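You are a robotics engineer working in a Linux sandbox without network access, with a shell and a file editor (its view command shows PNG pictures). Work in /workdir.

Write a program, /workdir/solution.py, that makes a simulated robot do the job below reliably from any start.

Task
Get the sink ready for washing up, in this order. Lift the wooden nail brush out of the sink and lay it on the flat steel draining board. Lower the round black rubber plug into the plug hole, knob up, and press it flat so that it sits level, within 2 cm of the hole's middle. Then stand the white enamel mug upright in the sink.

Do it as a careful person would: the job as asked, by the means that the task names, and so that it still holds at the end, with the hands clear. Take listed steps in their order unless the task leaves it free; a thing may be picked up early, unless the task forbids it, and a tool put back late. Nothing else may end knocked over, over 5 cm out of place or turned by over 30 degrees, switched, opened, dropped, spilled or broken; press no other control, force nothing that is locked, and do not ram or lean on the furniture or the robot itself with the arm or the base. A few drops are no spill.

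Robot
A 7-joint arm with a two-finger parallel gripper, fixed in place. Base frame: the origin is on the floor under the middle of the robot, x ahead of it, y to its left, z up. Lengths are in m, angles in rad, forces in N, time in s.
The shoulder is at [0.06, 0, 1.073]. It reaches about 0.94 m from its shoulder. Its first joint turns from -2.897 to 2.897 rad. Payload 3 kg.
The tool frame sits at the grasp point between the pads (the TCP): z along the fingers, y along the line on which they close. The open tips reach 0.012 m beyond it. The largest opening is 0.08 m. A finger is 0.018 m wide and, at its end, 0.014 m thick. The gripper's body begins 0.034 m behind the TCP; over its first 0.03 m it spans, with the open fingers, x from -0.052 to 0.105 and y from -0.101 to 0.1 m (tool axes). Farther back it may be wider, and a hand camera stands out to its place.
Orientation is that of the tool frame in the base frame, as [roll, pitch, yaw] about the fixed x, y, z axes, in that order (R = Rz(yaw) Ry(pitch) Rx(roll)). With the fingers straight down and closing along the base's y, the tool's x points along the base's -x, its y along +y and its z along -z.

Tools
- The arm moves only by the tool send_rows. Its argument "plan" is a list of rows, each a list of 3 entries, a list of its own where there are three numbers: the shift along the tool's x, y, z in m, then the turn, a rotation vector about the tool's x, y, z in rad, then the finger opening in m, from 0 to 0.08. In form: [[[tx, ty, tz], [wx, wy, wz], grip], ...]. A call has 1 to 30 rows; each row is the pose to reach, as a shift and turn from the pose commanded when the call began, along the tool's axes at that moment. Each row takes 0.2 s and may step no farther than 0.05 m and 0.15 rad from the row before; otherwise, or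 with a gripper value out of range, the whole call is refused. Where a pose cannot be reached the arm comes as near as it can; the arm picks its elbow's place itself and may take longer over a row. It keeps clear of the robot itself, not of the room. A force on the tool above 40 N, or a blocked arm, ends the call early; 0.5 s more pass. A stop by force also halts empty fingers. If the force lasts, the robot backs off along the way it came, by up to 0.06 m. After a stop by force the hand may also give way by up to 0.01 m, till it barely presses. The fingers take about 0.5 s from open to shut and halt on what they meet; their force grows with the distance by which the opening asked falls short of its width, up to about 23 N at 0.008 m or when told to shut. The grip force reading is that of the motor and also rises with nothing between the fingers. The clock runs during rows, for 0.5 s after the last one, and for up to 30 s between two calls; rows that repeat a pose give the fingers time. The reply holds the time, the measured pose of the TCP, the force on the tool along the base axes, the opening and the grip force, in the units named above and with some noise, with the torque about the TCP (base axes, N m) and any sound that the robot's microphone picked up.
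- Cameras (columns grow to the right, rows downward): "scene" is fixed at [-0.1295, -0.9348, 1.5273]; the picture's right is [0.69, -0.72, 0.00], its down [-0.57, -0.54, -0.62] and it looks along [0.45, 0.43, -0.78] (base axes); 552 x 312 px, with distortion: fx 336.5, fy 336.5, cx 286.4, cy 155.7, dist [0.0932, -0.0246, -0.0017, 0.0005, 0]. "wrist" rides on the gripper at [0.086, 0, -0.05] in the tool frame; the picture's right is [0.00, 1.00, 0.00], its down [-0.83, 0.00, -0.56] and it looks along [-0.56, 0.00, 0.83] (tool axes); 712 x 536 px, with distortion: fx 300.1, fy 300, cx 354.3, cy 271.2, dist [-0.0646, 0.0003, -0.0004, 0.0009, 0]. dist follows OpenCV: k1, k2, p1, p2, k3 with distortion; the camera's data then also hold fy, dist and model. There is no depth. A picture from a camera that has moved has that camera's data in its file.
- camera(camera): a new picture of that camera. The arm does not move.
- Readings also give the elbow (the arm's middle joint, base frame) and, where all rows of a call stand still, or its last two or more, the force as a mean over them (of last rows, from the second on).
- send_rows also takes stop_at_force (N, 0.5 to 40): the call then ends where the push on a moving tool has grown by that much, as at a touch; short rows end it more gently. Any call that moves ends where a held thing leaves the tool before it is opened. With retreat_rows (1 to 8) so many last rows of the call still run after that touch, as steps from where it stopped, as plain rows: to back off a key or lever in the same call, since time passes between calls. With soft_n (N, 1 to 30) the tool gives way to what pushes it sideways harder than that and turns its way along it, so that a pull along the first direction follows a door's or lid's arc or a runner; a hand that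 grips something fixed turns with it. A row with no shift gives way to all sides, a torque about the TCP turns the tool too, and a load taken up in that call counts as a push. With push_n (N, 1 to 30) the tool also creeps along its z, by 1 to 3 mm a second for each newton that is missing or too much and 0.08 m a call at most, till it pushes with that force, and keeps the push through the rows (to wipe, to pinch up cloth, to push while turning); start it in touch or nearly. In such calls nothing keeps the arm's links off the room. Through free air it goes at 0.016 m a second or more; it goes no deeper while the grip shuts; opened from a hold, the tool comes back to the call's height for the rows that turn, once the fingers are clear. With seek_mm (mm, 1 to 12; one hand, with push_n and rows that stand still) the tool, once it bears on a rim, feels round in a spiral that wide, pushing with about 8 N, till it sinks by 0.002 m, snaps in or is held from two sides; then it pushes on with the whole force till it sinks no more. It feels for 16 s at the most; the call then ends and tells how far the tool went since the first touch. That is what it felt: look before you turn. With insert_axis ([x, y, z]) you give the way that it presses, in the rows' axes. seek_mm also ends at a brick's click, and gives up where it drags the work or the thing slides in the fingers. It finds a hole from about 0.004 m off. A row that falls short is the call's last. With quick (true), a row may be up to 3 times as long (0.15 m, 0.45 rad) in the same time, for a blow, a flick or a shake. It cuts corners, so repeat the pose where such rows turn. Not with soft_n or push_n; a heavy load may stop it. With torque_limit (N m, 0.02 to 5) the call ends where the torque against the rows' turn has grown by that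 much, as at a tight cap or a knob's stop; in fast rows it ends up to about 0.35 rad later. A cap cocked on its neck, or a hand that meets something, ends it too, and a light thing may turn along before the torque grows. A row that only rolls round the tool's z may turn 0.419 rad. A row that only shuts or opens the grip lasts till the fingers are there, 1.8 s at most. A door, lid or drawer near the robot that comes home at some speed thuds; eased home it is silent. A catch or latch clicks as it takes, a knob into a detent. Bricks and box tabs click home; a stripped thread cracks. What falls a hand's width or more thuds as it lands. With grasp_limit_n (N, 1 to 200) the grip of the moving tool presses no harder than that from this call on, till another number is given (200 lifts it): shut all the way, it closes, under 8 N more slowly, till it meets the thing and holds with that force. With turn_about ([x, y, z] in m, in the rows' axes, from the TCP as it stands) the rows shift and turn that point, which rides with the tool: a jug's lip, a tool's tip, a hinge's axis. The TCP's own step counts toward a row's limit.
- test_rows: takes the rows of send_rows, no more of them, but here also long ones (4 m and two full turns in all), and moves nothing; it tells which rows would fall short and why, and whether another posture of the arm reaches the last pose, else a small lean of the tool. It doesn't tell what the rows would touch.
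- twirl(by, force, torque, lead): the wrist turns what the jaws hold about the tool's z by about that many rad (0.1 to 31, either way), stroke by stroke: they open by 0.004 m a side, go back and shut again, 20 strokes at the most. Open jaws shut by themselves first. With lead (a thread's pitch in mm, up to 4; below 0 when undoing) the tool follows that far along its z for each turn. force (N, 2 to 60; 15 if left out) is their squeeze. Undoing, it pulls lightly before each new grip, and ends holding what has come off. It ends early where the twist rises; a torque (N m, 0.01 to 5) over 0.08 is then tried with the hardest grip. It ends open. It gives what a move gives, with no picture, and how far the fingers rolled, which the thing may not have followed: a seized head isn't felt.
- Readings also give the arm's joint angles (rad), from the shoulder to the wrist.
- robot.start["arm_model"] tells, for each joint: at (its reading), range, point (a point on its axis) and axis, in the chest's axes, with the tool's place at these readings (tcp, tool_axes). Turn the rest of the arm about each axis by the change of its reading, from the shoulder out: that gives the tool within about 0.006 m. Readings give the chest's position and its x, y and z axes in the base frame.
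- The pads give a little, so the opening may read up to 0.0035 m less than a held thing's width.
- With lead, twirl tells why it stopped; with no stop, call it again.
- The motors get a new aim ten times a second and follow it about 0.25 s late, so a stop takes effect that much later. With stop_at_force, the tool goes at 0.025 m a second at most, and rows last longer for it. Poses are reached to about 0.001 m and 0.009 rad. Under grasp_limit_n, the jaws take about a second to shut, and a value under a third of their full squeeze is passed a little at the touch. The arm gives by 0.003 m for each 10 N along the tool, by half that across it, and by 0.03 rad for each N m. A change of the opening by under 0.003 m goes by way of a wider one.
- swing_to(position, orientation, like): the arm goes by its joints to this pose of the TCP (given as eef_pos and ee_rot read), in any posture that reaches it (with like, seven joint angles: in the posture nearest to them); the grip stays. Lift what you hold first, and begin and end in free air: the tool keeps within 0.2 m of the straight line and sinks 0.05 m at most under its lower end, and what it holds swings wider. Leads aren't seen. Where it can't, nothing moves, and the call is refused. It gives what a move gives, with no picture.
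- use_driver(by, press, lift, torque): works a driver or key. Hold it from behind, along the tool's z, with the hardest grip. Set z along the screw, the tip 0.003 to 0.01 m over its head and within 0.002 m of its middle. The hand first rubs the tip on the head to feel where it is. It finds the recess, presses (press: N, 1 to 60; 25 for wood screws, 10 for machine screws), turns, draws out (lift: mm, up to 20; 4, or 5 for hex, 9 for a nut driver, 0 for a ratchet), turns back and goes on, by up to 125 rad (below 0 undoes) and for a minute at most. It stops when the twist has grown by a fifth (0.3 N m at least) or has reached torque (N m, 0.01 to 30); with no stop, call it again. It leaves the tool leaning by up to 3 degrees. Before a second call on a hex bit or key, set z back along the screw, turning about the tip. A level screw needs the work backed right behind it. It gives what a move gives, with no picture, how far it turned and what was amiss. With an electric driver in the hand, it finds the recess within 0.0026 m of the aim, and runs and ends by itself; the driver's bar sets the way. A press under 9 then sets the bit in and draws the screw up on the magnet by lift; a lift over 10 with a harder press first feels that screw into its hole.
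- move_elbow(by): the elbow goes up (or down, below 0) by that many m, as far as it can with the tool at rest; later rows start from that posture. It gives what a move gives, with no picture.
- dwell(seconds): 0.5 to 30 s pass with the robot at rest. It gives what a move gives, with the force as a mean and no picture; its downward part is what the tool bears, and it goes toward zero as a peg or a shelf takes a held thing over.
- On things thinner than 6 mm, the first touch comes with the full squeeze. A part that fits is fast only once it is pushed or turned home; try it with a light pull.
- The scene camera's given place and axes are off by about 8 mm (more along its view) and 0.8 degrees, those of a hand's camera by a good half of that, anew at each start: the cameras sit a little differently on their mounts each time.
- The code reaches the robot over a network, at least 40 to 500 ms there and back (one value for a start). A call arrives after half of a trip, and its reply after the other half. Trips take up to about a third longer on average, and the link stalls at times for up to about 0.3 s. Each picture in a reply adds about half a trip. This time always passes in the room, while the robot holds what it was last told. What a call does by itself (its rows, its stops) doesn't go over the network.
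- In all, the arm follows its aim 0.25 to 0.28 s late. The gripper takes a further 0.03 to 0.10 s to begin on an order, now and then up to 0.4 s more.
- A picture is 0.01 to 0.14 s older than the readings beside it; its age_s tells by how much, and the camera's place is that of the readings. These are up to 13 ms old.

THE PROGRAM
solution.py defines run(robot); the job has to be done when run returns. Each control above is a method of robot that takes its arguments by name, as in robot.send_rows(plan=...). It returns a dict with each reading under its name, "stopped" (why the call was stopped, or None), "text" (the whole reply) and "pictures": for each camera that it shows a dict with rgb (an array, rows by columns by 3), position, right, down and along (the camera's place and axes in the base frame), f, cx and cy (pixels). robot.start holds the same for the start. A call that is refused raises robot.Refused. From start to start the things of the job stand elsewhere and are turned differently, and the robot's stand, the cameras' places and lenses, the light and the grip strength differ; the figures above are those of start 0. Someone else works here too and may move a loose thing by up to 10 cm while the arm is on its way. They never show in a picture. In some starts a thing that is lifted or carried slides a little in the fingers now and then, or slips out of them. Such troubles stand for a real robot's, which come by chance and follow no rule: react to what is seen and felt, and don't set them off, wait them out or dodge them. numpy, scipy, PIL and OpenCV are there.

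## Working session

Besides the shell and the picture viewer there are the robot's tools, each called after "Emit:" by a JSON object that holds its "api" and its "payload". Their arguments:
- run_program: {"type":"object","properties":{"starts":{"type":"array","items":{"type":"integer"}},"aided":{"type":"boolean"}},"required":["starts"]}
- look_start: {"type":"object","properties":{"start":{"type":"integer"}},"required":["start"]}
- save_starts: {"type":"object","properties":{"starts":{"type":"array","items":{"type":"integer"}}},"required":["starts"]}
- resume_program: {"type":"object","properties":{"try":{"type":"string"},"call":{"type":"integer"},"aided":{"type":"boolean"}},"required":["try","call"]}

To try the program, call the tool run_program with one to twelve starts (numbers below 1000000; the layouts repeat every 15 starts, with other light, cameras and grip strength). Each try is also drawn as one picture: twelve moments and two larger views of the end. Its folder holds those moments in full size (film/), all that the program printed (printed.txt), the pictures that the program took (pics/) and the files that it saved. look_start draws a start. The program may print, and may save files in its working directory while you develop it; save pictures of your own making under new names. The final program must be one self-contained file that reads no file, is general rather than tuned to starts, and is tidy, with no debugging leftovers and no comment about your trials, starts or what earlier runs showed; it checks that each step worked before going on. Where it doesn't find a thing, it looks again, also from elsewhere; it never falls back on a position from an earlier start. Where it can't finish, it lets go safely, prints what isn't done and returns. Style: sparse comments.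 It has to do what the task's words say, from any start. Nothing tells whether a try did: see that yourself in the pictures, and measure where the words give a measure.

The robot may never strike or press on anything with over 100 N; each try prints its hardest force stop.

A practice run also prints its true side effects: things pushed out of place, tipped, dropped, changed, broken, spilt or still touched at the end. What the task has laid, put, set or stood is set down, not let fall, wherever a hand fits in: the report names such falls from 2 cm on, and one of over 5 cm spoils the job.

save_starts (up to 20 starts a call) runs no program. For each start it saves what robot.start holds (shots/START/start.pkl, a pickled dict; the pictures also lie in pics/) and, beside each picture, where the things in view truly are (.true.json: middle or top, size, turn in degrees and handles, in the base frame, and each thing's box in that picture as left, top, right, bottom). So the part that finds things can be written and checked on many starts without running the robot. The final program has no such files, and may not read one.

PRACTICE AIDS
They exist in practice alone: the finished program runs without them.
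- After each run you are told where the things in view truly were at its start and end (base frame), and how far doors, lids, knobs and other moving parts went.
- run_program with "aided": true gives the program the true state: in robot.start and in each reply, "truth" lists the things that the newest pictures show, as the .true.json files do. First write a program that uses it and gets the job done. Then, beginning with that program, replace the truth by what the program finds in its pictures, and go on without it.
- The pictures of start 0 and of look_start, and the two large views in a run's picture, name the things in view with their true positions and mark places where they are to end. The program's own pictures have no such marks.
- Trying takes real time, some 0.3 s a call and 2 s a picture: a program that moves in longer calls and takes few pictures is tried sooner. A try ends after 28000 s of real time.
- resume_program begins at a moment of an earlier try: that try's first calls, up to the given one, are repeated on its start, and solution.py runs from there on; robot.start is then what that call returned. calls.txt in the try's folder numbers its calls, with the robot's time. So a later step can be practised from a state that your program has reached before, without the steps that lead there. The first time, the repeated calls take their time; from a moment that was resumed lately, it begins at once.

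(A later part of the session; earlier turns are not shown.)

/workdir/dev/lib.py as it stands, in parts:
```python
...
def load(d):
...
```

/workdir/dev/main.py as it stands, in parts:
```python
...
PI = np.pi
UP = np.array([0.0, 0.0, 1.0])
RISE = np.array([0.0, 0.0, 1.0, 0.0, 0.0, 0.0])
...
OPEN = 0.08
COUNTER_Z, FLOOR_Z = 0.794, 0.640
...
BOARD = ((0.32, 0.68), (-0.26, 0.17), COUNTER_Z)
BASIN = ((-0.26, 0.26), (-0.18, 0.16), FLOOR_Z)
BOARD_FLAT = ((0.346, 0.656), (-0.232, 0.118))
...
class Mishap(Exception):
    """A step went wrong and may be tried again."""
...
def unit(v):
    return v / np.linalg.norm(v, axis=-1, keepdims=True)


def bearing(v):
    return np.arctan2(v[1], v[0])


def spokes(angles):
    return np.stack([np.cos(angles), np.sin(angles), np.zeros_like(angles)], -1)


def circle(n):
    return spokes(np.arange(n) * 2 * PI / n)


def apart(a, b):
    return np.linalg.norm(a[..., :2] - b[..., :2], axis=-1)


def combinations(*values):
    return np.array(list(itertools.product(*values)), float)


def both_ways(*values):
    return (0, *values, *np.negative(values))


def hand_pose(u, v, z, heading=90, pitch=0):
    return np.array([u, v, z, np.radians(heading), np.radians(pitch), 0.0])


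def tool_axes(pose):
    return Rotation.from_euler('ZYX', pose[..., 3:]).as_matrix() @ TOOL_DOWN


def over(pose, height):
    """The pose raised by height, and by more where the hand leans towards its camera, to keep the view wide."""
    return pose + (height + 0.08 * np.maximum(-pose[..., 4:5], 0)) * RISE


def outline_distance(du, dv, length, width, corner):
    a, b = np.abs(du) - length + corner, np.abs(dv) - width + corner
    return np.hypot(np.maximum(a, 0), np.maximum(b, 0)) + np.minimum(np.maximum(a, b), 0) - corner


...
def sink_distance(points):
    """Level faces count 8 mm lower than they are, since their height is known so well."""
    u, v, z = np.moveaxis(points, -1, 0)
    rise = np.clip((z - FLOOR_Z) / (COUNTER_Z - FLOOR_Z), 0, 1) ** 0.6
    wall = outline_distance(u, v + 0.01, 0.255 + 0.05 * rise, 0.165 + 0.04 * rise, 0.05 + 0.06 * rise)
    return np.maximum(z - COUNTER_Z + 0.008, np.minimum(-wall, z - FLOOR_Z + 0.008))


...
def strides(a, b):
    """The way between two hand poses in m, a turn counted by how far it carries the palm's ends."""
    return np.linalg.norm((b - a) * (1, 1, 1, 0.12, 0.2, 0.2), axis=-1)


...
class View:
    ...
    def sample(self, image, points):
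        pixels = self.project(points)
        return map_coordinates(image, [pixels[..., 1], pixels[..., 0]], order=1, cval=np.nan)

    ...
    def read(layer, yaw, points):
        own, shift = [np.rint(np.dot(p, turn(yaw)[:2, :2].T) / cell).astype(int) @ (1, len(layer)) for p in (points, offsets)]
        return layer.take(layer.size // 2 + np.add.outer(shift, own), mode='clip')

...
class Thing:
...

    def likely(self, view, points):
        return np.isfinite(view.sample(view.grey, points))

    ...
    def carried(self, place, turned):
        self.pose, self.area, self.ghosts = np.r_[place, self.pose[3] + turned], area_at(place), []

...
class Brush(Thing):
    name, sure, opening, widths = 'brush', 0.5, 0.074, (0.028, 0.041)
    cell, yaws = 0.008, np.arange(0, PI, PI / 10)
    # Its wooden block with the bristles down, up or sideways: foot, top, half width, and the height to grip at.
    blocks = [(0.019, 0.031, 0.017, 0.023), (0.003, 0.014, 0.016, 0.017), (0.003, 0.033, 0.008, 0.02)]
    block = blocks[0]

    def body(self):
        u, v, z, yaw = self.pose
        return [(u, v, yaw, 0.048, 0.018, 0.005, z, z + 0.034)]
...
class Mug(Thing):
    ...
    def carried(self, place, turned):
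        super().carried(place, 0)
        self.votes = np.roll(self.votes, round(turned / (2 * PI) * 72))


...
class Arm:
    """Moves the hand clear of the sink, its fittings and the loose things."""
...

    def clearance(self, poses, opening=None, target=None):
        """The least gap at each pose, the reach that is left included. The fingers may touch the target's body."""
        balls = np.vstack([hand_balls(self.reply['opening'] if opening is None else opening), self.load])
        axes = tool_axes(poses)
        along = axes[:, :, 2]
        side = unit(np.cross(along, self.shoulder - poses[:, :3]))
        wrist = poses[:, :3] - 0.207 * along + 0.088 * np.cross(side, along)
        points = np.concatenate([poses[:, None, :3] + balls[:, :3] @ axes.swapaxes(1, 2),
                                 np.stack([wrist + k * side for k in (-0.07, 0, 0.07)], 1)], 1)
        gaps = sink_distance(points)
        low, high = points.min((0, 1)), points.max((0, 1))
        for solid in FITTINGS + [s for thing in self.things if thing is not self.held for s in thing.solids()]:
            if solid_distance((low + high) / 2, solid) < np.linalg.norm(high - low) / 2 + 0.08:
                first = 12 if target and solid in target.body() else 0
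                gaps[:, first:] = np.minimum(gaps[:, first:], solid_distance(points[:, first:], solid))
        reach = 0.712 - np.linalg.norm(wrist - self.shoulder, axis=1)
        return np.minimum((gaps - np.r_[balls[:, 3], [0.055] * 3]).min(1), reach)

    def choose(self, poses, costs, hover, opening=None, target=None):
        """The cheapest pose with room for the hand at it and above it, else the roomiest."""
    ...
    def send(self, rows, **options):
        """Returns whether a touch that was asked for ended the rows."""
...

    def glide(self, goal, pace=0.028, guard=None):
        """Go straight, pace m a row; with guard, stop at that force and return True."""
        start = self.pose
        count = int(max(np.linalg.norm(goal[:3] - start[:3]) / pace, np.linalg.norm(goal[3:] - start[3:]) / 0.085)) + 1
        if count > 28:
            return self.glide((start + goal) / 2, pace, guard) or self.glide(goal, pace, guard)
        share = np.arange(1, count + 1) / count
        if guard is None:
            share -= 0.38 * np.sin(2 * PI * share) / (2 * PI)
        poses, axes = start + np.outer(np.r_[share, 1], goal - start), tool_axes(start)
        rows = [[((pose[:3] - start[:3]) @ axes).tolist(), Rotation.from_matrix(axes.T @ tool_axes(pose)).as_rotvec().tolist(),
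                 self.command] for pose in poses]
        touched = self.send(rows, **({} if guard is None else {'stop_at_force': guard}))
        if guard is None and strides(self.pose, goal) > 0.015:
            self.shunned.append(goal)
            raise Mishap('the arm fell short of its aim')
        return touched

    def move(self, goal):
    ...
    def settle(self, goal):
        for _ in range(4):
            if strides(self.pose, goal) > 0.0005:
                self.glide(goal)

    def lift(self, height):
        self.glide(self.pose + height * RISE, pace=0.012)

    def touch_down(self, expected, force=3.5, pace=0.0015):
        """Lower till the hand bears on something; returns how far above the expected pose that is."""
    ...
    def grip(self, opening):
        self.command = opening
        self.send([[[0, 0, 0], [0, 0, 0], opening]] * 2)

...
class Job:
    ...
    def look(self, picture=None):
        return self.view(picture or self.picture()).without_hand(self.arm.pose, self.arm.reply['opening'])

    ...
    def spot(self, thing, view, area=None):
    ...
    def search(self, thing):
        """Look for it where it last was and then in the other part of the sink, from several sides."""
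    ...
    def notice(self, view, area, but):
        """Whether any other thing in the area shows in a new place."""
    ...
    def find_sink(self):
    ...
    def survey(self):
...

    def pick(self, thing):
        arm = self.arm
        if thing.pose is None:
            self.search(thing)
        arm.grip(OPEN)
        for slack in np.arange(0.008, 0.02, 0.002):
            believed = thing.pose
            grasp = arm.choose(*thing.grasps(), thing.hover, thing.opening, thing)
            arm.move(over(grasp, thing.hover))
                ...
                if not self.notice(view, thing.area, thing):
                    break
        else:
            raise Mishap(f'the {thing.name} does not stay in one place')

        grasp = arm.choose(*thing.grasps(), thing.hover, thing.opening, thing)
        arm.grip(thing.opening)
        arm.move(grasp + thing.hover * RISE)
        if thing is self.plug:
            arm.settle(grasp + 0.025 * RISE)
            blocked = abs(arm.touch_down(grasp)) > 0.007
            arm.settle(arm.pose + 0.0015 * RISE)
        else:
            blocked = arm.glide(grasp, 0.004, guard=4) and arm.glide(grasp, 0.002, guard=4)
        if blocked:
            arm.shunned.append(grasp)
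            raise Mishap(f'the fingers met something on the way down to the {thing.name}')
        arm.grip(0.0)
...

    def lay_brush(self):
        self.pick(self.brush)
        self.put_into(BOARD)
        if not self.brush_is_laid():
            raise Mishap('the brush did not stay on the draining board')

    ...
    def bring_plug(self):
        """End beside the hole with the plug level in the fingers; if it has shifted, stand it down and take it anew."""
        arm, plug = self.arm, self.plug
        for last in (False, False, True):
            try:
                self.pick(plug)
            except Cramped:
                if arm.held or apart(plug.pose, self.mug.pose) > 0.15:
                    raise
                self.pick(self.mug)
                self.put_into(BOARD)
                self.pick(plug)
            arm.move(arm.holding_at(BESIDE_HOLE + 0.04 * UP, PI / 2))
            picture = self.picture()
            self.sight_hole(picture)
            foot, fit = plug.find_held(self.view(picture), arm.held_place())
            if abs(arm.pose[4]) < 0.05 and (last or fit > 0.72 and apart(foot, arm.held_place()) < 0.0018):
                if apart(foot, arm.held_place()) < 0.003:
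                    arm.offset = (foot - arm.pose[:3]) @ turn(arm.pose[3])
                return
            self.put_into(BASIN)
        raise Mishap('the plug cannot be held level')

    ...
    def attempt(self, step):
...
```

View /tmp/m.png

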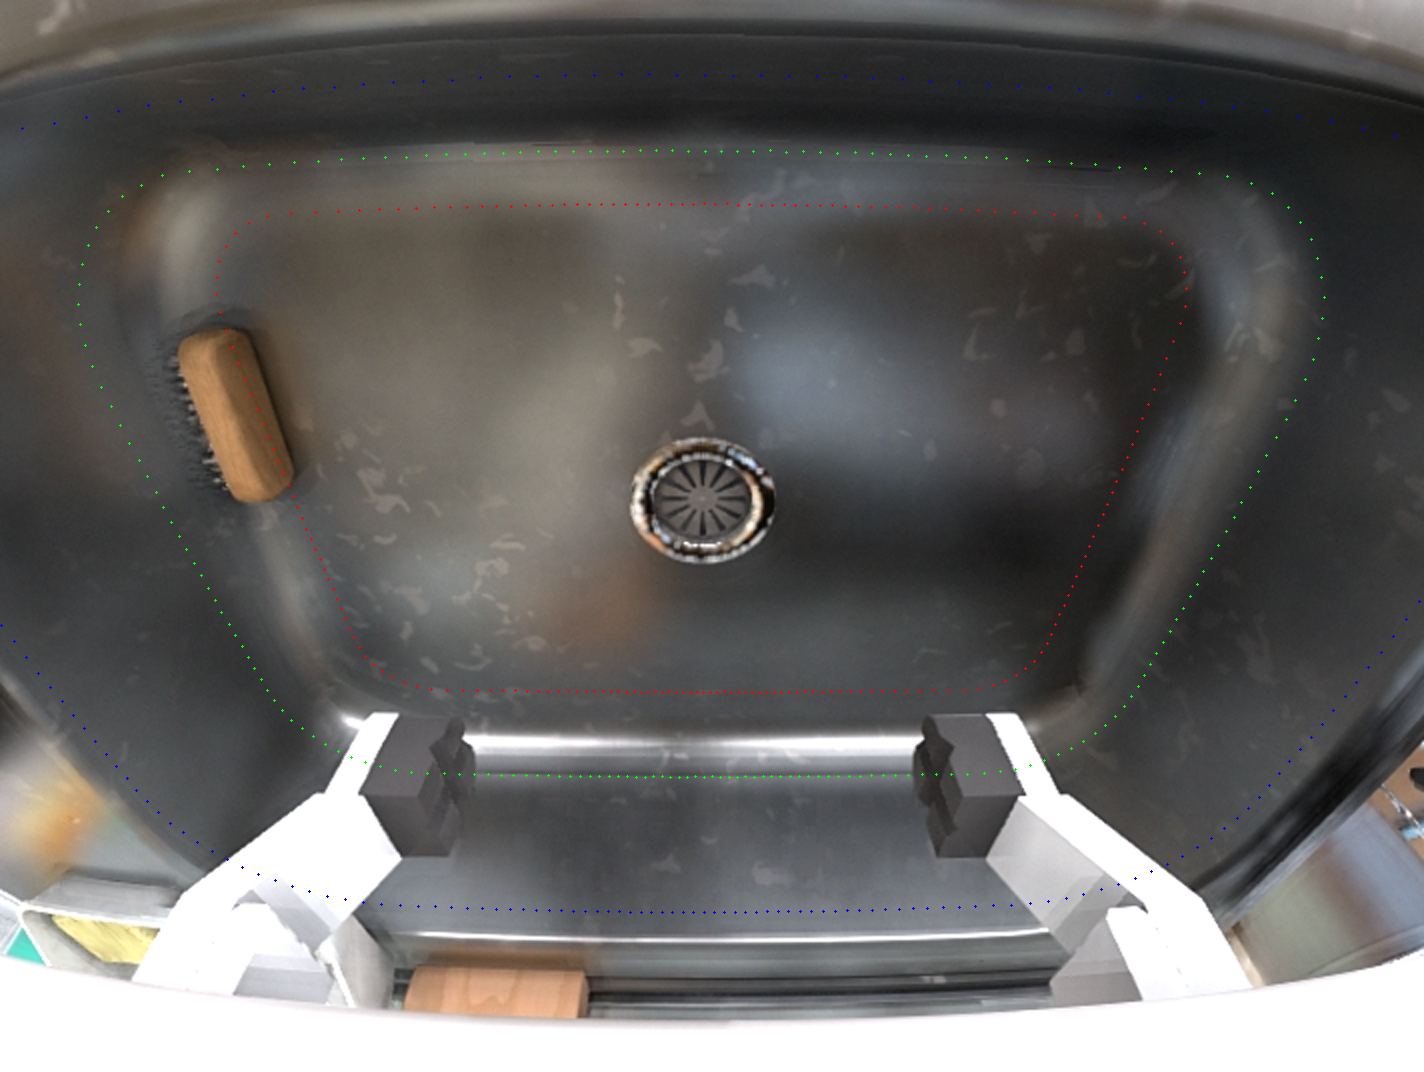

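```bash
cd /workdir && cat > dev/probe.py <<'E'


def work(self):
    self.find_sink(); self.survey()
    arm = self.arm
    arm.grip(0.0)
    def probe(name, start, way, far):
        try:
            arm.move(start)
            touched = arm.glide(start + far * np.r_[way, 0, 0, 0, 0], 0.003, guard=3)
            p = arm.pose
            print(name, 'TOUCH' if touched else 'free', p[:3].round(4), np.degrees(p[3:]).round(0), 'model gap %.4f' % arm.clearance(p[None])[0], arm.reply['moment'])
        except Mishap as m:
            print(name, m, arm.pose.round(3))
        with suppress(Mishap):
            arm.glide(start)
    for z in (0.66, 0.70, 0.74):
        probe('right palm end', hand_pose(0.155, -0.02, z, 90), (1, 0), 0.08)
    probe('right back', hand_pose(0.2, -0.04, 0.66, 180), (1, 0), 0.09)
    probe('right back lean', hand_pose(0.21, -0.04, 0.686, 180, -30), (1, 0), 0.08)
    probe('right camera', hand_pose(0.15, -0.04, 0.66, 0), (1, 0), 0.07)
    for z in (0.66, 0.70):
        probe('front palm end', hand_pose(0.12, -0.06, z, 180), (0, -1), 0.07)
    probe('front back', hand_pose(0.12, -0.09, 0.66, 90), (0, -1), 0.09)
    probe('corner', hand_pose(0.17, -0.08, 0.66, 135), (0.707, -0.707), 0.09)
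    probe('rear palm end', hand_pose(-0.12, 0.03, 0.66, 180, 0), (0, 1), 0.08)
    probe('left palm end', hand_pose(-0.15, -0.02, 0.66, 90), (-1, 0), 0.08)
Job.work = work
E
cat dev/main.py dev/probe.py dev/debug.py > solution.py
cat > dev/t11.py <<'E'
import sys,pickle,glob,numpy as np
sys.path.insert(0,'/workdir/dev')
import main as M
from scipy.spatial.transform import Rotation as Rot
rows=[]
for run in sorted(glob.glob('/workdir/runs/011_*')):
    start=pickle.load(open(run+'/log.pkl','rb'))[0][1]; m=start['arm_model']
    for t,pose,q,elbow,axes,origin,chest in pickle.load(open(run+'/joints.pkl','rb')):
        if not origin.any(): continue
        P=np.array(m['point'],float);A=np.array(m['axis'],float)
        for j in range(7):
            R=Rot.from_rotvec(A[j]*(q[j]-m['at'][j])).as_matrix()
            P[j+1:]=(P[j+1:]-P[j])@R.T+P[j]; A[j+1:]=A[j+1:]@R.T
        P=(P+chest-origin)@axes; A=A@axes
        along=M.tool_axes(pose)[:,2]; side=M.unit(np.cross(along,P[1]-pose[:3]))
        ang=np.degrees(np.arctan2(np.cross(side,A[5]*np.sign(side@A[5]))@along,abs(side@A[5])))
        w=M.unit(P[5]-P[1]); e=P[3]-P[1]; e-=w*(e@w); up=M.unit(M.UP-w*w[2])
        rows.append((int(run[-2:]),t,*pose[:3],np.degrees(pose[3]),ang,np.degrees(np.arctan2(np.cross(up,e)@w,up@e)),np.sign(side@A[5]),np.linalg.norm(P[5]-P[1])))
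rows=np.array(rows); np.set_printoptions(suppress=True,linewidth=150)
low=rows[(rows[:,4]<.76)]
for s in np.unique(low[:,0]):
    r=low[low[:,0]==s]; print(s,len(r),'side err',np.percentile(r[:,6],[0,50,100]).round(),'swivel',np.percentile(r[:,7],[0,50,100]).round(),np.unique(r[:,8]))
print(rows[rows[:,0]==53][:32].round(2))
E
python3 dev/t11.py
```

```text
31.0 33 side err [-28.  -9.  -5.] swivel [ 3.  5. 14.] [1.]
46.0 62 side err [-34. -20. -16.] swivel [ 7. 12. 24.] [1.]
47.0 28 side err [-11.  12.  19.] swivel [-7. -7. -3.] [1.]
48.0 24 side err [-30. -24. -23.] swivel [19. 22. 32.] [1.]
49.0 29 side err [-28. -17. -14.] swivel [ 7. 15. 29.] [1.]
50.0 25 side err [-36.  -1.   1.] swivel [-1.  1. 13.] [1.]
51.0 47 side err [-7. 10. 17.] swivel [-9. -5. -2.] [1.]
52.0 26 side err [-12.   5.  10.] swivel [-9. -4.  7.] [1.]
53.0 11 side err [-24. -15. -13.] swivel [11. 13. 17.] [1.]
54.0 23 side err [-15.  -8.  -6.] swivel [ 7.  9. 18.] [1.]
55.0 25 side err [-23. -15. -12.] swivel [10. 13. 23.] [1.]
56.0 48 side err [-38. -25. -20.] swivel [11. 15. 27.] [1.]
[[ 53.     5.6    0.2   -0.18   1.08  90.03  -0.07   0.05   1.     0.41]
 [ 53.    11.6    0.5   -0.15   1.05  89.93   0.97  -1.18   1.     0.51]
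 [ 53.    18.9    0.    -0.11   0.9   89.93  -1.97   1.64   1.     0.46]
 [ 53.    23.9   -0.02  -0.07   0.78  20.08   4.6   -3.37   1.     0.51]
 [ 53.    29.1   -0.01  -0.07   0.78  95.32  -7.04   4.58   1.     0.51]
 [ 53.    33.1    0.    -0.07   0.78 169.69 -17.65  13.26   1.     0.51]
 [ 53.    35.2    0.    -0.07   0.78 169.58 -17.64  13.26   1.     0.51]
 [ 53.    36.9   -0.    -0.     0.71 179.49 -17.92  16.86   1.     0.59]
 [ 53.    38.8   -0.    -0.     0.71 179.49 -17.96  16.85   1.     0.59]
 [ 53.    40.4   -0.    -0.06   0.74 179.49 -20.21  14.8    1.     0.53]
 [ 53.    45.    -0.    -0.11   0.9   89.93  -4.26   3.52   1.     0.46]
 [ 53.    51.8   -0.05  -0.06   0.74 180.69 -23.19  11.49   1.     0.58]
 [ 53.    53.7   -0.05   0.06   0.71 180.58 -14.67  13.05   1.     0.68]
 [ 53.    55.7   -0.05   0.06   0.71 180.58 -14.67  13.03   1.     0.68]
 [ 53.    56.8   -0.05   0.06   0.71 177.88 -13.91  12.95   1.     0.68]
 [ 53.    60.    -0.05   0.06   0.66 178.   -12.78  12.64   1.     0.7 ]
 [ 53.    61.5   -0.05   0.06   0.66 178.   -12.8   12.64   1.     0.7 ]
 [ 53.    62.9   -0.05   0.06   0.7  178.   -13.52  12.51   1.     0.69]
 [ 53.    66.6   -0.02  -0.06   0.7  177.88 -24.17  10.53   1.     0.58]
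 [ 53.    71.7    0.32  -0.11   0.87 108.9   -8.84   1.4    1.     0.51]
 [ 53.    72.9    0.32  -0.11   0.87 108.9   -8.84   1.4    1.     0.51]
 [ 53.    74.8    0.32  -0.11   0.92 108.9   -8.23   1.19   1.     0.51]
 [ 53.    75.8    0.32  -0.11   0.92 108.9   -8.24   1.19   1.     0.51]
 [ 53.    79.1    0.    -0.11   0.9   90.39  -3.98   3.61   1.     0.46]
 [ 53.    81.9    0.    -0.11   0.9   90.39  -3.9    3.61   1.     0.46]
 [ 53.    84.     0.    -0.11   0.9   90.39  -3.9    3.61   1.     0.46]
 [ 53.    85.8    0.    -0.11   0.95  90.39  -2.25   2.46   1.     0.47]
 [ 53.    86.9    0.    -0.11   0.95  90.39  -2.25   2.46   1.     0.47]
 [ 53.    88.9    0.    -0.11   0.95  90.39  -2.25   2.46   1.     0.47]
 [ 53.    90.8   -0.    -0.11   1.    90.39  -0.95   1.26   1.     0.48]
 [ 53.    91.8   -0.    -0.11   1.    90.39  -0.95   1.28   1.     0.48]
 [ 53.    93.7   -0.    -0.11   1.    90.39  -0.95   1.28   1.     0.48]]
```

Emit:
{"api": "run_program", "payload": {"starts": [52], "aided": true}}

```text
start 52: the program ran to its end; ended at 156 s after 52 calls; force stops 1, the hardest at 49 N; side effects: none; picture: runs/012_start52/film.png
truly, at the start (base frame, m): nail brush middle [0.682, 0.196, 0.657], turned -90.0 degrees; draining board top [0.625, -0.305, 0.794], turned -90.0 degrees; sink plug middle [0.545, -0.245, 0.808], turned -90.0 degrees; plug hole top [0.67, 0.196, 0.632], turned -90.0 degrees; enamel mug middle [0.676, -0.286, 0.834], turned 1.0 degrees; sink top [0.682, 0.196, 0.64], turned -90.0 degrees
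truly, at the end (base frame, m): nail brush middle [0.682, 0.196, 0.657], turned -90.0 degrees; draining board top [0.625, -0.305, 0.794], turned -90.0 degrees; sink plug middle [0.545, -0.245, 0.808], turned -90.0 degrees; plug hole top [0.67, 0.196, 0.632], turned -90.0 degrees; enamel mug middle [0.676, -0.286, 0.834], turned 1.0 degrees; sink top [0.682, 0.196, 0.64], turned -90.0 degrees; hand gel pump middle [0.914, -0.329, 1.019], slid to -0.0 (shut 0.0, open 0.012); dish soap cap middle [0.921, -0.263, 0.964], turned -102.0 degrees; foam soap pump middle [0.925, -0.406, 0.947], slid to -0.0 (shut 0.0, open 0.014); hand gel bottle middle [0.919, -0.33, 0.896], turned -90.0 degrees; dish soap bottle middle [0.921, -0.263, 0.876], turned -102.0 degrees
truly, parts that move: tap spout turns from 0 (shut) to 40 (open) degrees: 0 at the start, 0 to 0 on the way, 0 at the end; tap lever turns from 0 (shut) to 80 (open) degrees: -0 at the start, -0 to -0 on the way, -0 at the end; hand gel pump slides from 0 (shut) to 12 (open) mm: -0 at the start, -0 to -0 on the way, -0 at the end; foam soap pump slides from 0 (shut) to 14 (open) mm: -0 at the start, -0 to -0 on the way, -0 at the end
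right palm end TOUCH [ 0.2036 -0.0196  0.6594] [90.  0.  0.] model gap -0.0233 [-0.05, -0.02, -0.03]
right palm end TOUCH [ 0.2083 -0.019   0.7   ] [90. -1.  0.] model gap -0.0174 [-0.04, 0.01, 0.0]
right palm end TOUCH [ 0.2128 -0.0197  0.7401] [90.  0. -0.] model gap -0.0118 [-0.01, -0.01, -0.02]
right back there is no room for the hand [ 0.155 -0.02   0.74   1.577  0.002 -0.002]
right back lean there is no room for the hand [ 1.980e-01 -4.100e-02  6.600e-01  3.143e+00  3.000e-03  1.000e-03]
right camera free [ 0.2198 -0.0402  0.6599] [-0.  0.  0.] model gap 0.0098 [0.0, 0.01, 0.0]
front palm end TOUCH [ 0.1202 -0.1141  0.6601] [180.  -0.  -0.] model gap -0.0190 [0.01, -0.01, 0.02]
front palm end TOUCH [ 0.12   -0.1188  0.7002] [180.  -0.  -0.] model gap -0.0151 [0.03, 0.0, 0.01]
front back TOUCH [ 0.1203 -0.1083  0.6599] [90.  0.  0.] model gap -0.0171 [-0.01, -0.03, 0.0]
corner TOUCH [ 0.1965 -0.1079  0.6598] [135.  -0.  -0.] model gap -0.0201 [-0.04, 0.01, -0.04]
rear palm end free [-0.12    0.0885  0.6609] [180.   0.  -0.] model gap -0.0130 [0.02, -0.02, 0.02]
left palm end TOUCH [-0.2059 -0.0197  0.6606] [90.  0.  0.] model gap -0.0248 [0.01, 0.03, 0.01]
Not done: the brush is not laid on the draining board; the plug is not pressed into the plug hole; the mug is not standing in the sink.
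```

```bash
cd /workdir && cat > dev/t12.py <<'E'
import sys,pickle,glob,numpy as np,cv2
sys.path.insert(0,'/workdir/dev')
import main as M
from scipy.spatial.transform import Rotation as Rot
rows=[]
for run in sorted(glob.glob('/workdir/runs/01[1-9]_*')):
    try: J=pickle.load(open(run+'/joints.pkl','rb'))
    except Exception: continue
    start=pickle.load(open(run+'/log.pkl','rb'))[0][1]; m=start['arm_model']
    for t,pose,q,elbow,axes,origin,chest in J:
        if not origin.any(): continue
        P=np.array(m['point'],float);A=np.array(m['axis'],float)
        for j in range(7):
            R=Rot.from_rotvec(A[j]*(q[j]-m['at'][j])).as_matrix()
            P[j+1:]=(P[j+1:]-P[j])@R.T+P[j]; A[j+1:]=A[j+1:]@R.T
        P=(P+chest-origin)@axes; A=A@axes
        along=M.tool_axes(pose)[:,2]; side=M.unit(np.cross(along,P[1]-pose[:3]))
        ang=np.degrees(np.arctan2(np.cross(side,A[5])@along,side@A[5]))
        easiest=M.bearing(pose[:3]-P[1])-np.mean(m['range'][6])
        rows.append((int(run.split('start')[1]),t,*pose[:3],np.degrees(pose[3]-easiest),ang,*np.degrees(pose[4:]),np.degrees(q[0]),np.degrees(M.bearing(axes[:,0])),np.linalg.norm(P[5]-P[1])))
rows=np.array(rows); np.save('/tmp/sw.npy',rows)
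low=rows[rows[:,4]<.76]
im=np.full((600,900,3),255,np.uint8)
for r in low: cv2.circle(im,(int(450+r[5]*3),int(300-r[6]*6)),3,{-45:(0,0,255),-90:(0,150,0),-135:(255,0,0)}[int(round(r[10]/45)*45)],-1)
cv2.line(im,(0,300),(900,300),0);cv2.line(im,(450,0),(450,600),0)
cv2.imwrite('/tmp/m.png',im)
X=np.c_[np.ones(len(low)),low[:,5],low[:,9]]
c=np.linalg.lstsq(X,low[:,6],rcond=None)[0]; print(c,np.percentile(low[:,6]-X@c,[1,50,99]),np.percentile(low[:,6],[0,1,50,99,100]))
E
python3 dev/t12.py
```

```text
[-15.49108536  -0.13020028   0.16882368] [-23.39535478   0.53329448  21.21534481] [-38.28551133 -34.59386903 -12.38984762  18.73295906  31.1306782 ]
```

View /tmp/m.png

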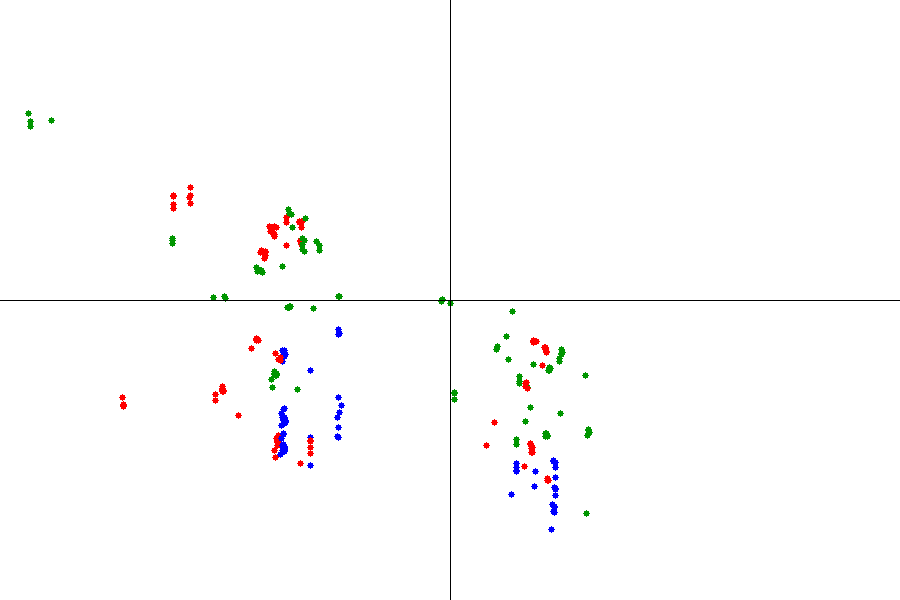

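```bash
cd /workdir && cat > dev/t13.py <<'E'
import sys,pickle,glob,numpy as np
sys.path.insert(0,'/workdir/dev')
import main as M
for lag in (1,2,4):
  X=[];Y=[]
  for run in sorted(glob.glob('/workdir/runs/01[1-9]_*')):
    try: J=[j for j in pickle.load(open(run+'/joints.pkl','rb')) if j[5].any()]
    except Exception: continue
    m=pickle.load(open(run+'/log.pkl','rb'))[0][1]['arm_model']
    def delta(j):
        t,pose,q,elbow,axes,origin,chest=j
        sh=axes.T@(np.add(chest,m['point'][1])-origin); d=(pose[:3]-sh)@M.tool_axes(pose)
        return (q[6]-np.arctan2(d[1],-d[0])+np.pi)%(2*np.pi)-np.pi, M.bearing(pose[:3]-sh), pose[2]
    for a,b in zip(J,J[lag:]):
        if b[1][2]<.8 and M.strides(a[1],b[1])>.03:
            da,db=delta(a),delta(b); X.append([b[1][3]-a[1][3],db[1]-da[1],da[0]]); Y.append(db[0])
  X,Y=np.array(X),np.array(Y); c=np.linalg.lstsq(X,Y,rcond=None)[0]
  print(lag,len(Y),c.round(2),'fit',np.degrees(np.percentile(Y-X@c,[0,2,50,98,100])).round(),'simple',np.degrees(np.percentile(Y-X@(.15,0,1),[0,2,50,98,100])).round())
E
python3 dev/t13.py
```

```text
1 236 [0.15 0.12 1.01] fit [-16.  -7.   0.  12.  17.] simple [-16.  -7.   0.  13.  17.]
2 320 [0.16 0.16 1.  ] fit [-16. -10.  -0.  13.  18.] simple [-17.  -7.   0.  14.  23.]
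4 337 [0.16 0.14 0.99] fit [-25. -12.   0.  13.  32.] simple [-22. -10.   1.  17.  35.]
```

```bash
cd /workdir/dev && python3 - <<'E'
s=open('main.py').read()
def rep(a,b,n=1):
    global s
    assert s.count(a)==n,(a,s.count(a)); s=s.replace(a,b)
rep("""    rise = np.clip((z - FLOOR_Z) / (COUNTER_Z - FLOOR_Z), 0, 1) ** 0.6
    wall = outline_distance(u, v + 0.01, 0.255 + 0.05 * rise, 0.165 + 0.04 * rise, 0.05 + 0.06 * rise)
""","""    flare = np.interp(z, (FLOOR_Z, FLOOR_Z + 0.03, COUNTER_Z), (0, 0.022, 0.036))
    wall = outline_distance(u, v + 0.01, 0.275 + flare, 0.176 + flare, 0.08 + flare)
""")
rep("BASIN = ((-0.26, 0.26), (-0.18, 0.16), FLOOR_Z)","BASIN = ((-0.28, 0.28), (-0.19, 0.17), FLOOR_Z)")
rep("'brush', 0.5, 0.074","'brush', 0.55, 0.074")
rep("""    def clearance(self, poses, opening=None, target=None):""","""    def forearm_end(self, poses):
        \"\"\"The last joint's crossing axis and the plate beside it, in the tool's axes; the elbow's swing is kept as it is.\"\"\"
        poses = np.vstack([self.pose, poses])
        outward = np.einsum('ni,nij->nj', poses[:, :3] - self.shoulder, tool_axes(poses))
        twist = np.arctan2(outward[:, 1], -outward[:, 0]) + 0.15 * poses[:, 3]
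        twist = self.reply['joint angles'][6] + twist[1:] - twist[0]
        points = np.array([(0.088, 0, -0.207), (0.068, 0.08, -0.207), (0.108, 0.08, -0.207)])
        return points @ Rotation.from_rotvec(np.outer(twist, UP)).as_matrix()

    def clearance(self, poses, opening=None, target=None):""")
a=s.index("        axes = tool_axes(poses)\n        along = axes[:, :, 2]"); b=s.index("        gaps = sink_distance(points)\n")
s=s[:a]+"""        local = np.concatenate([np.tile(balls[:, :3], (len(poses), 1, 1)), self.forearm_end(poses)], 1)
        points = poses[:, None, :3] + local @ tool_axes(poses).swapaxes(1, 2)
"""+s[b:]
rep("np.linalg.norm(wrist - self.shoulder, axis=1)","np.linalg.norm(points[:, -3] - self.shoulder, axis=1)")
open('main.py','w').write(s)
E
cat > t14.py <<'E'
import sys,pickle,glob,numpy as np,time
sys.path.insert(0,'/workdir/dev')
import main as M
from scipy.spatial.transform import Rotation as Rot
run='/workdir/runs/011_start56'
start=pickle.load(open(run+'/log.pkl','rb'))[0][1]; m=start['arm_model']
class R: pass
r=R(); r.start=start; arm=M.Arm(r,[])
for t,pose,q,elbow,axes,origin,chest in pickle.load(open(run+'/joints.pkl','rb'))[3:40:4]:
    P=np.array(m['point'],float);A=np.array(m['axis'],float)
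    for j in range(7):
        Q=Rot.from_rotvec(A[j]*(q[j]-m['at'][j])).as_matrix()
        P[j+1:]=(P[j+1:]-P[j])@Q.T+P[j]; A[j+1:]=A[j+1:]@Q.T
    P=(P+chest-origin)@axes; A=A@axes
    arm.axes,arm.origin=axes,origin
    arm.reply={'eef_pos':origin+axes@pose[:3],'ee_rot':Rot.from_matrix(axes@M.tool_axes(pose)).as_euler('xyz'),'joint angles':q,'opening':.08}
    pts=pose[:3]+arm.forearm_end(pose[None])[0]@M.tool_axes(pose).T
    print((pts[0]-P[5]).round(3),(pts[1:].mean(0)-P[5]-0.08*A[5]).round(3))
t=time.time()
for _ in range(100): arm.clearance(np.tile(pose,(20,1)))
print(time.time()-t)
E
python3 t14.py
```

```text
[ 0.001 -0.    -0.001] [ 0.001 -0.    -0.001]
[ 0.     0.    -0.001] [ 0.     0.    -0.001]
[ 0.    -0.    -0.001] [ 0.    -0.    -0.001]
[ 0. -0. -0.] [ 0. -0. -0.]
[ 0. -0. -0.] [ 0. -0. -0.]
[ 0.001 -0.001 -0.   ] [ 0.001 -0.001 -0.   ]
[ 0.001 -0.     0.   ] [ 0.001 -0.     0.   ]
[ 0.001 -0.001 -0.001] [ 0.001 -0.    -0.   ]
[0.001 0.    0.   ] [0.001 0.    0.   ]
[-0.001 -0.001 -0.001] [-0.    -0.001 -0.001]
0.42867040634155273
```

```bash
cd /workdir/dev && python3 - <<'E'
s=open('main.py').read()
def rep(a,b,n=1):
    global s
    assert s.count(a)==n,(a,s.count(a)); s=s.replace(a,b)
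rep("""    def likely(self, view, points):
        return (view.sample(view.wood""","""    def presses(self):
        \"\"\"Hand poses with the shut fingers on its top, and what each costs.\"\"\"
        heading, pitch, shift = combinations(np.radians(np.arange(-45, 270, 15)), both_ways(0.2, 0.4, 0.55), both_ways(0.025)).T
        places = self.pose[:3] + np.outer(shift, spokes(self.pose[3])) + 0.048 * UP
        return np.c_[places, heading, pitch, 0 * pitch], 2 * abs(pitch) + 10 * abs(shift)

    def likely(self, view, points):
        return (view.sample(view.wood""")
a=s.index("    def pick(self, thing):"); b=s.index("        if thing is self.plug:\n            arm.settle(grasp")
s=s[:a]+'''    def approach(self, thing, options, opening):
        """Hover over it till a close look bears out where it is; returns the pose to go down to."""
        arm = self.arm
        if thing.pose is None:
            self.search(thing)
        arm.grip(OPEN)
        for slack in np.arange(0.008, 0.02, 0.002):
            believed = thing.pose
            pose = arm.choose(*options(), thing.hover, opening, thing)
            arm.move(over(pose, thing.hover))
            view = self.look()
            if not self.spot(thing, view):
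                thing.ghosts.append(believed)
                arm.shunned.append(pose)
                self.search(thing)
            elif apart(thing.pose, believed) < slack and abs(np.sin(thing.pose[3] - believed[3])) < 0.15:
                if not self.notice(view, thing.area, thing):
                    pose = arm.choose(*options(), thing.hover, opening, thing)
                    arm.grip(opening)
                    arm.move(pose + thing.hover * RISE)
                    return pose
        raise Mishap(f'the {thing.name} does not stay in one place')

    def pick(self, thing):
        arm = self.arm
        grasp = self.approach(thing, thing.grasps, thing.opening)
'''+s[b:]
rep('''    def lay_brush(self):
        self.pick(self.brush)
''','''    def rake_brush(self):
        """Draw it with the finger tips to where the hand has more room."""
        arm, brush = self.arm, self.brush
        press = self.approach(brush, brush.presses, 0.0)
        grasp = np.r_[brush.pose[:3] + 0.06 * UP, brush.pose[3] % PI, 0, 0]
        way = max(np.c_[0.09 * circle(16), np.zeros((16, 3))],
                  key=lambda way: arm.clearance(np.array([press + way / 4, press + way, grasp + way]), 0.0, brush).sum())
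        if arm.touch_down(press, pace=0.002) < -0.007:
            raise Mishap('the finger tips missed the brush')
        arm.glide(arm.pose + way, pace=0.006, push_n=5)
        brush.carried(brush.pose[:3] + way[:3], 0)
        arm.lift(brush.hover)

    def lay_brush(self):
        try:
            self.pick(self.brush)
        except Cramped:
            self.rake_brush()
            self.pick(self.brush)
''')
rep("def glide(self, goal, pace=0.028, guard=None):","def glide(self, goal, pace=0.028, guard=None, **options):")
rep("touched = self.send(rows, **({} if guard is None else {'stop_at_force': guard}))","touched = self.send(rows, **options) if guard is None else self.send(rows, stop_at_force=guard)")
rep("""                if arm.held or apart(plug.pose, self.mug.pose) > 0.15:""","""                if apart(plug.pose, self.mug.pose) > 0.15:""")
open('main.py','w').write(s)
E
cat > drop.py <<'E'


_run2 = run
def run(robot):
    rng = np.random.default_rng(int(np.asarray(robot.start['pictures']['wrist']['rgb']).sum()))
    pick, done = Job.pick, []
    def dropping(self, thing):
        pick(self, thing)
        if thing.name in DROP and thing.name not in done:
            done.append(thing.name)
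            arm = self.arm
            for _ in range(500):
                zone = ZONES[rng.integers(len(ZONES))]
                goal = np.r_[[rng.uniform(*z) for z in zone[:3]], np.radians(rng.uniform(*zone[3])), 0, rng.uniform(-ROLL, ROLL)]
                if arm.clearance(goal[None])[0] > 0.012: break
            arm.move(goal)
            print('TEST DROP', thing.name, goal.round(2))
            robot.send_rows(plan=[[[0, 0, 0], [0, 0, 0], 0.08]] * 3)
            arm.reply = robot.send_rows(plan=[[[0, 0, 0], [0, 0, 0], 0.0]] * 2)
            arm.grip(0.0)
    Job.pick = dropping
    if ONLY_BRUSH:
        work = Job.work
        def short(self):
            self.attempt(self.find_sink); self.attempt(self.survey); self.attempt(self.lay_brush); self.undone = []
        Job.work = short
    try:
        _run2(robot)
    finally:
        Job.pick = pick
        if ONLY_BRUSH: Job.work = work
E
cd .. && cat dev/main.py dev/debug.py dev/drop.py > solution.py && echo "DROP, ROLL, ONLY_BRUSH = ('brush',), 0.2, True
ZONES = [((0.24, 0.29), (-0.14, 0.04), (0.81, 0.85), (70, 110)), ((0.05, 0.22), (-0.2, -0.16), (0.81, 0.85), (160, 200))]" >> solution.py
```

```text
(no output)
```

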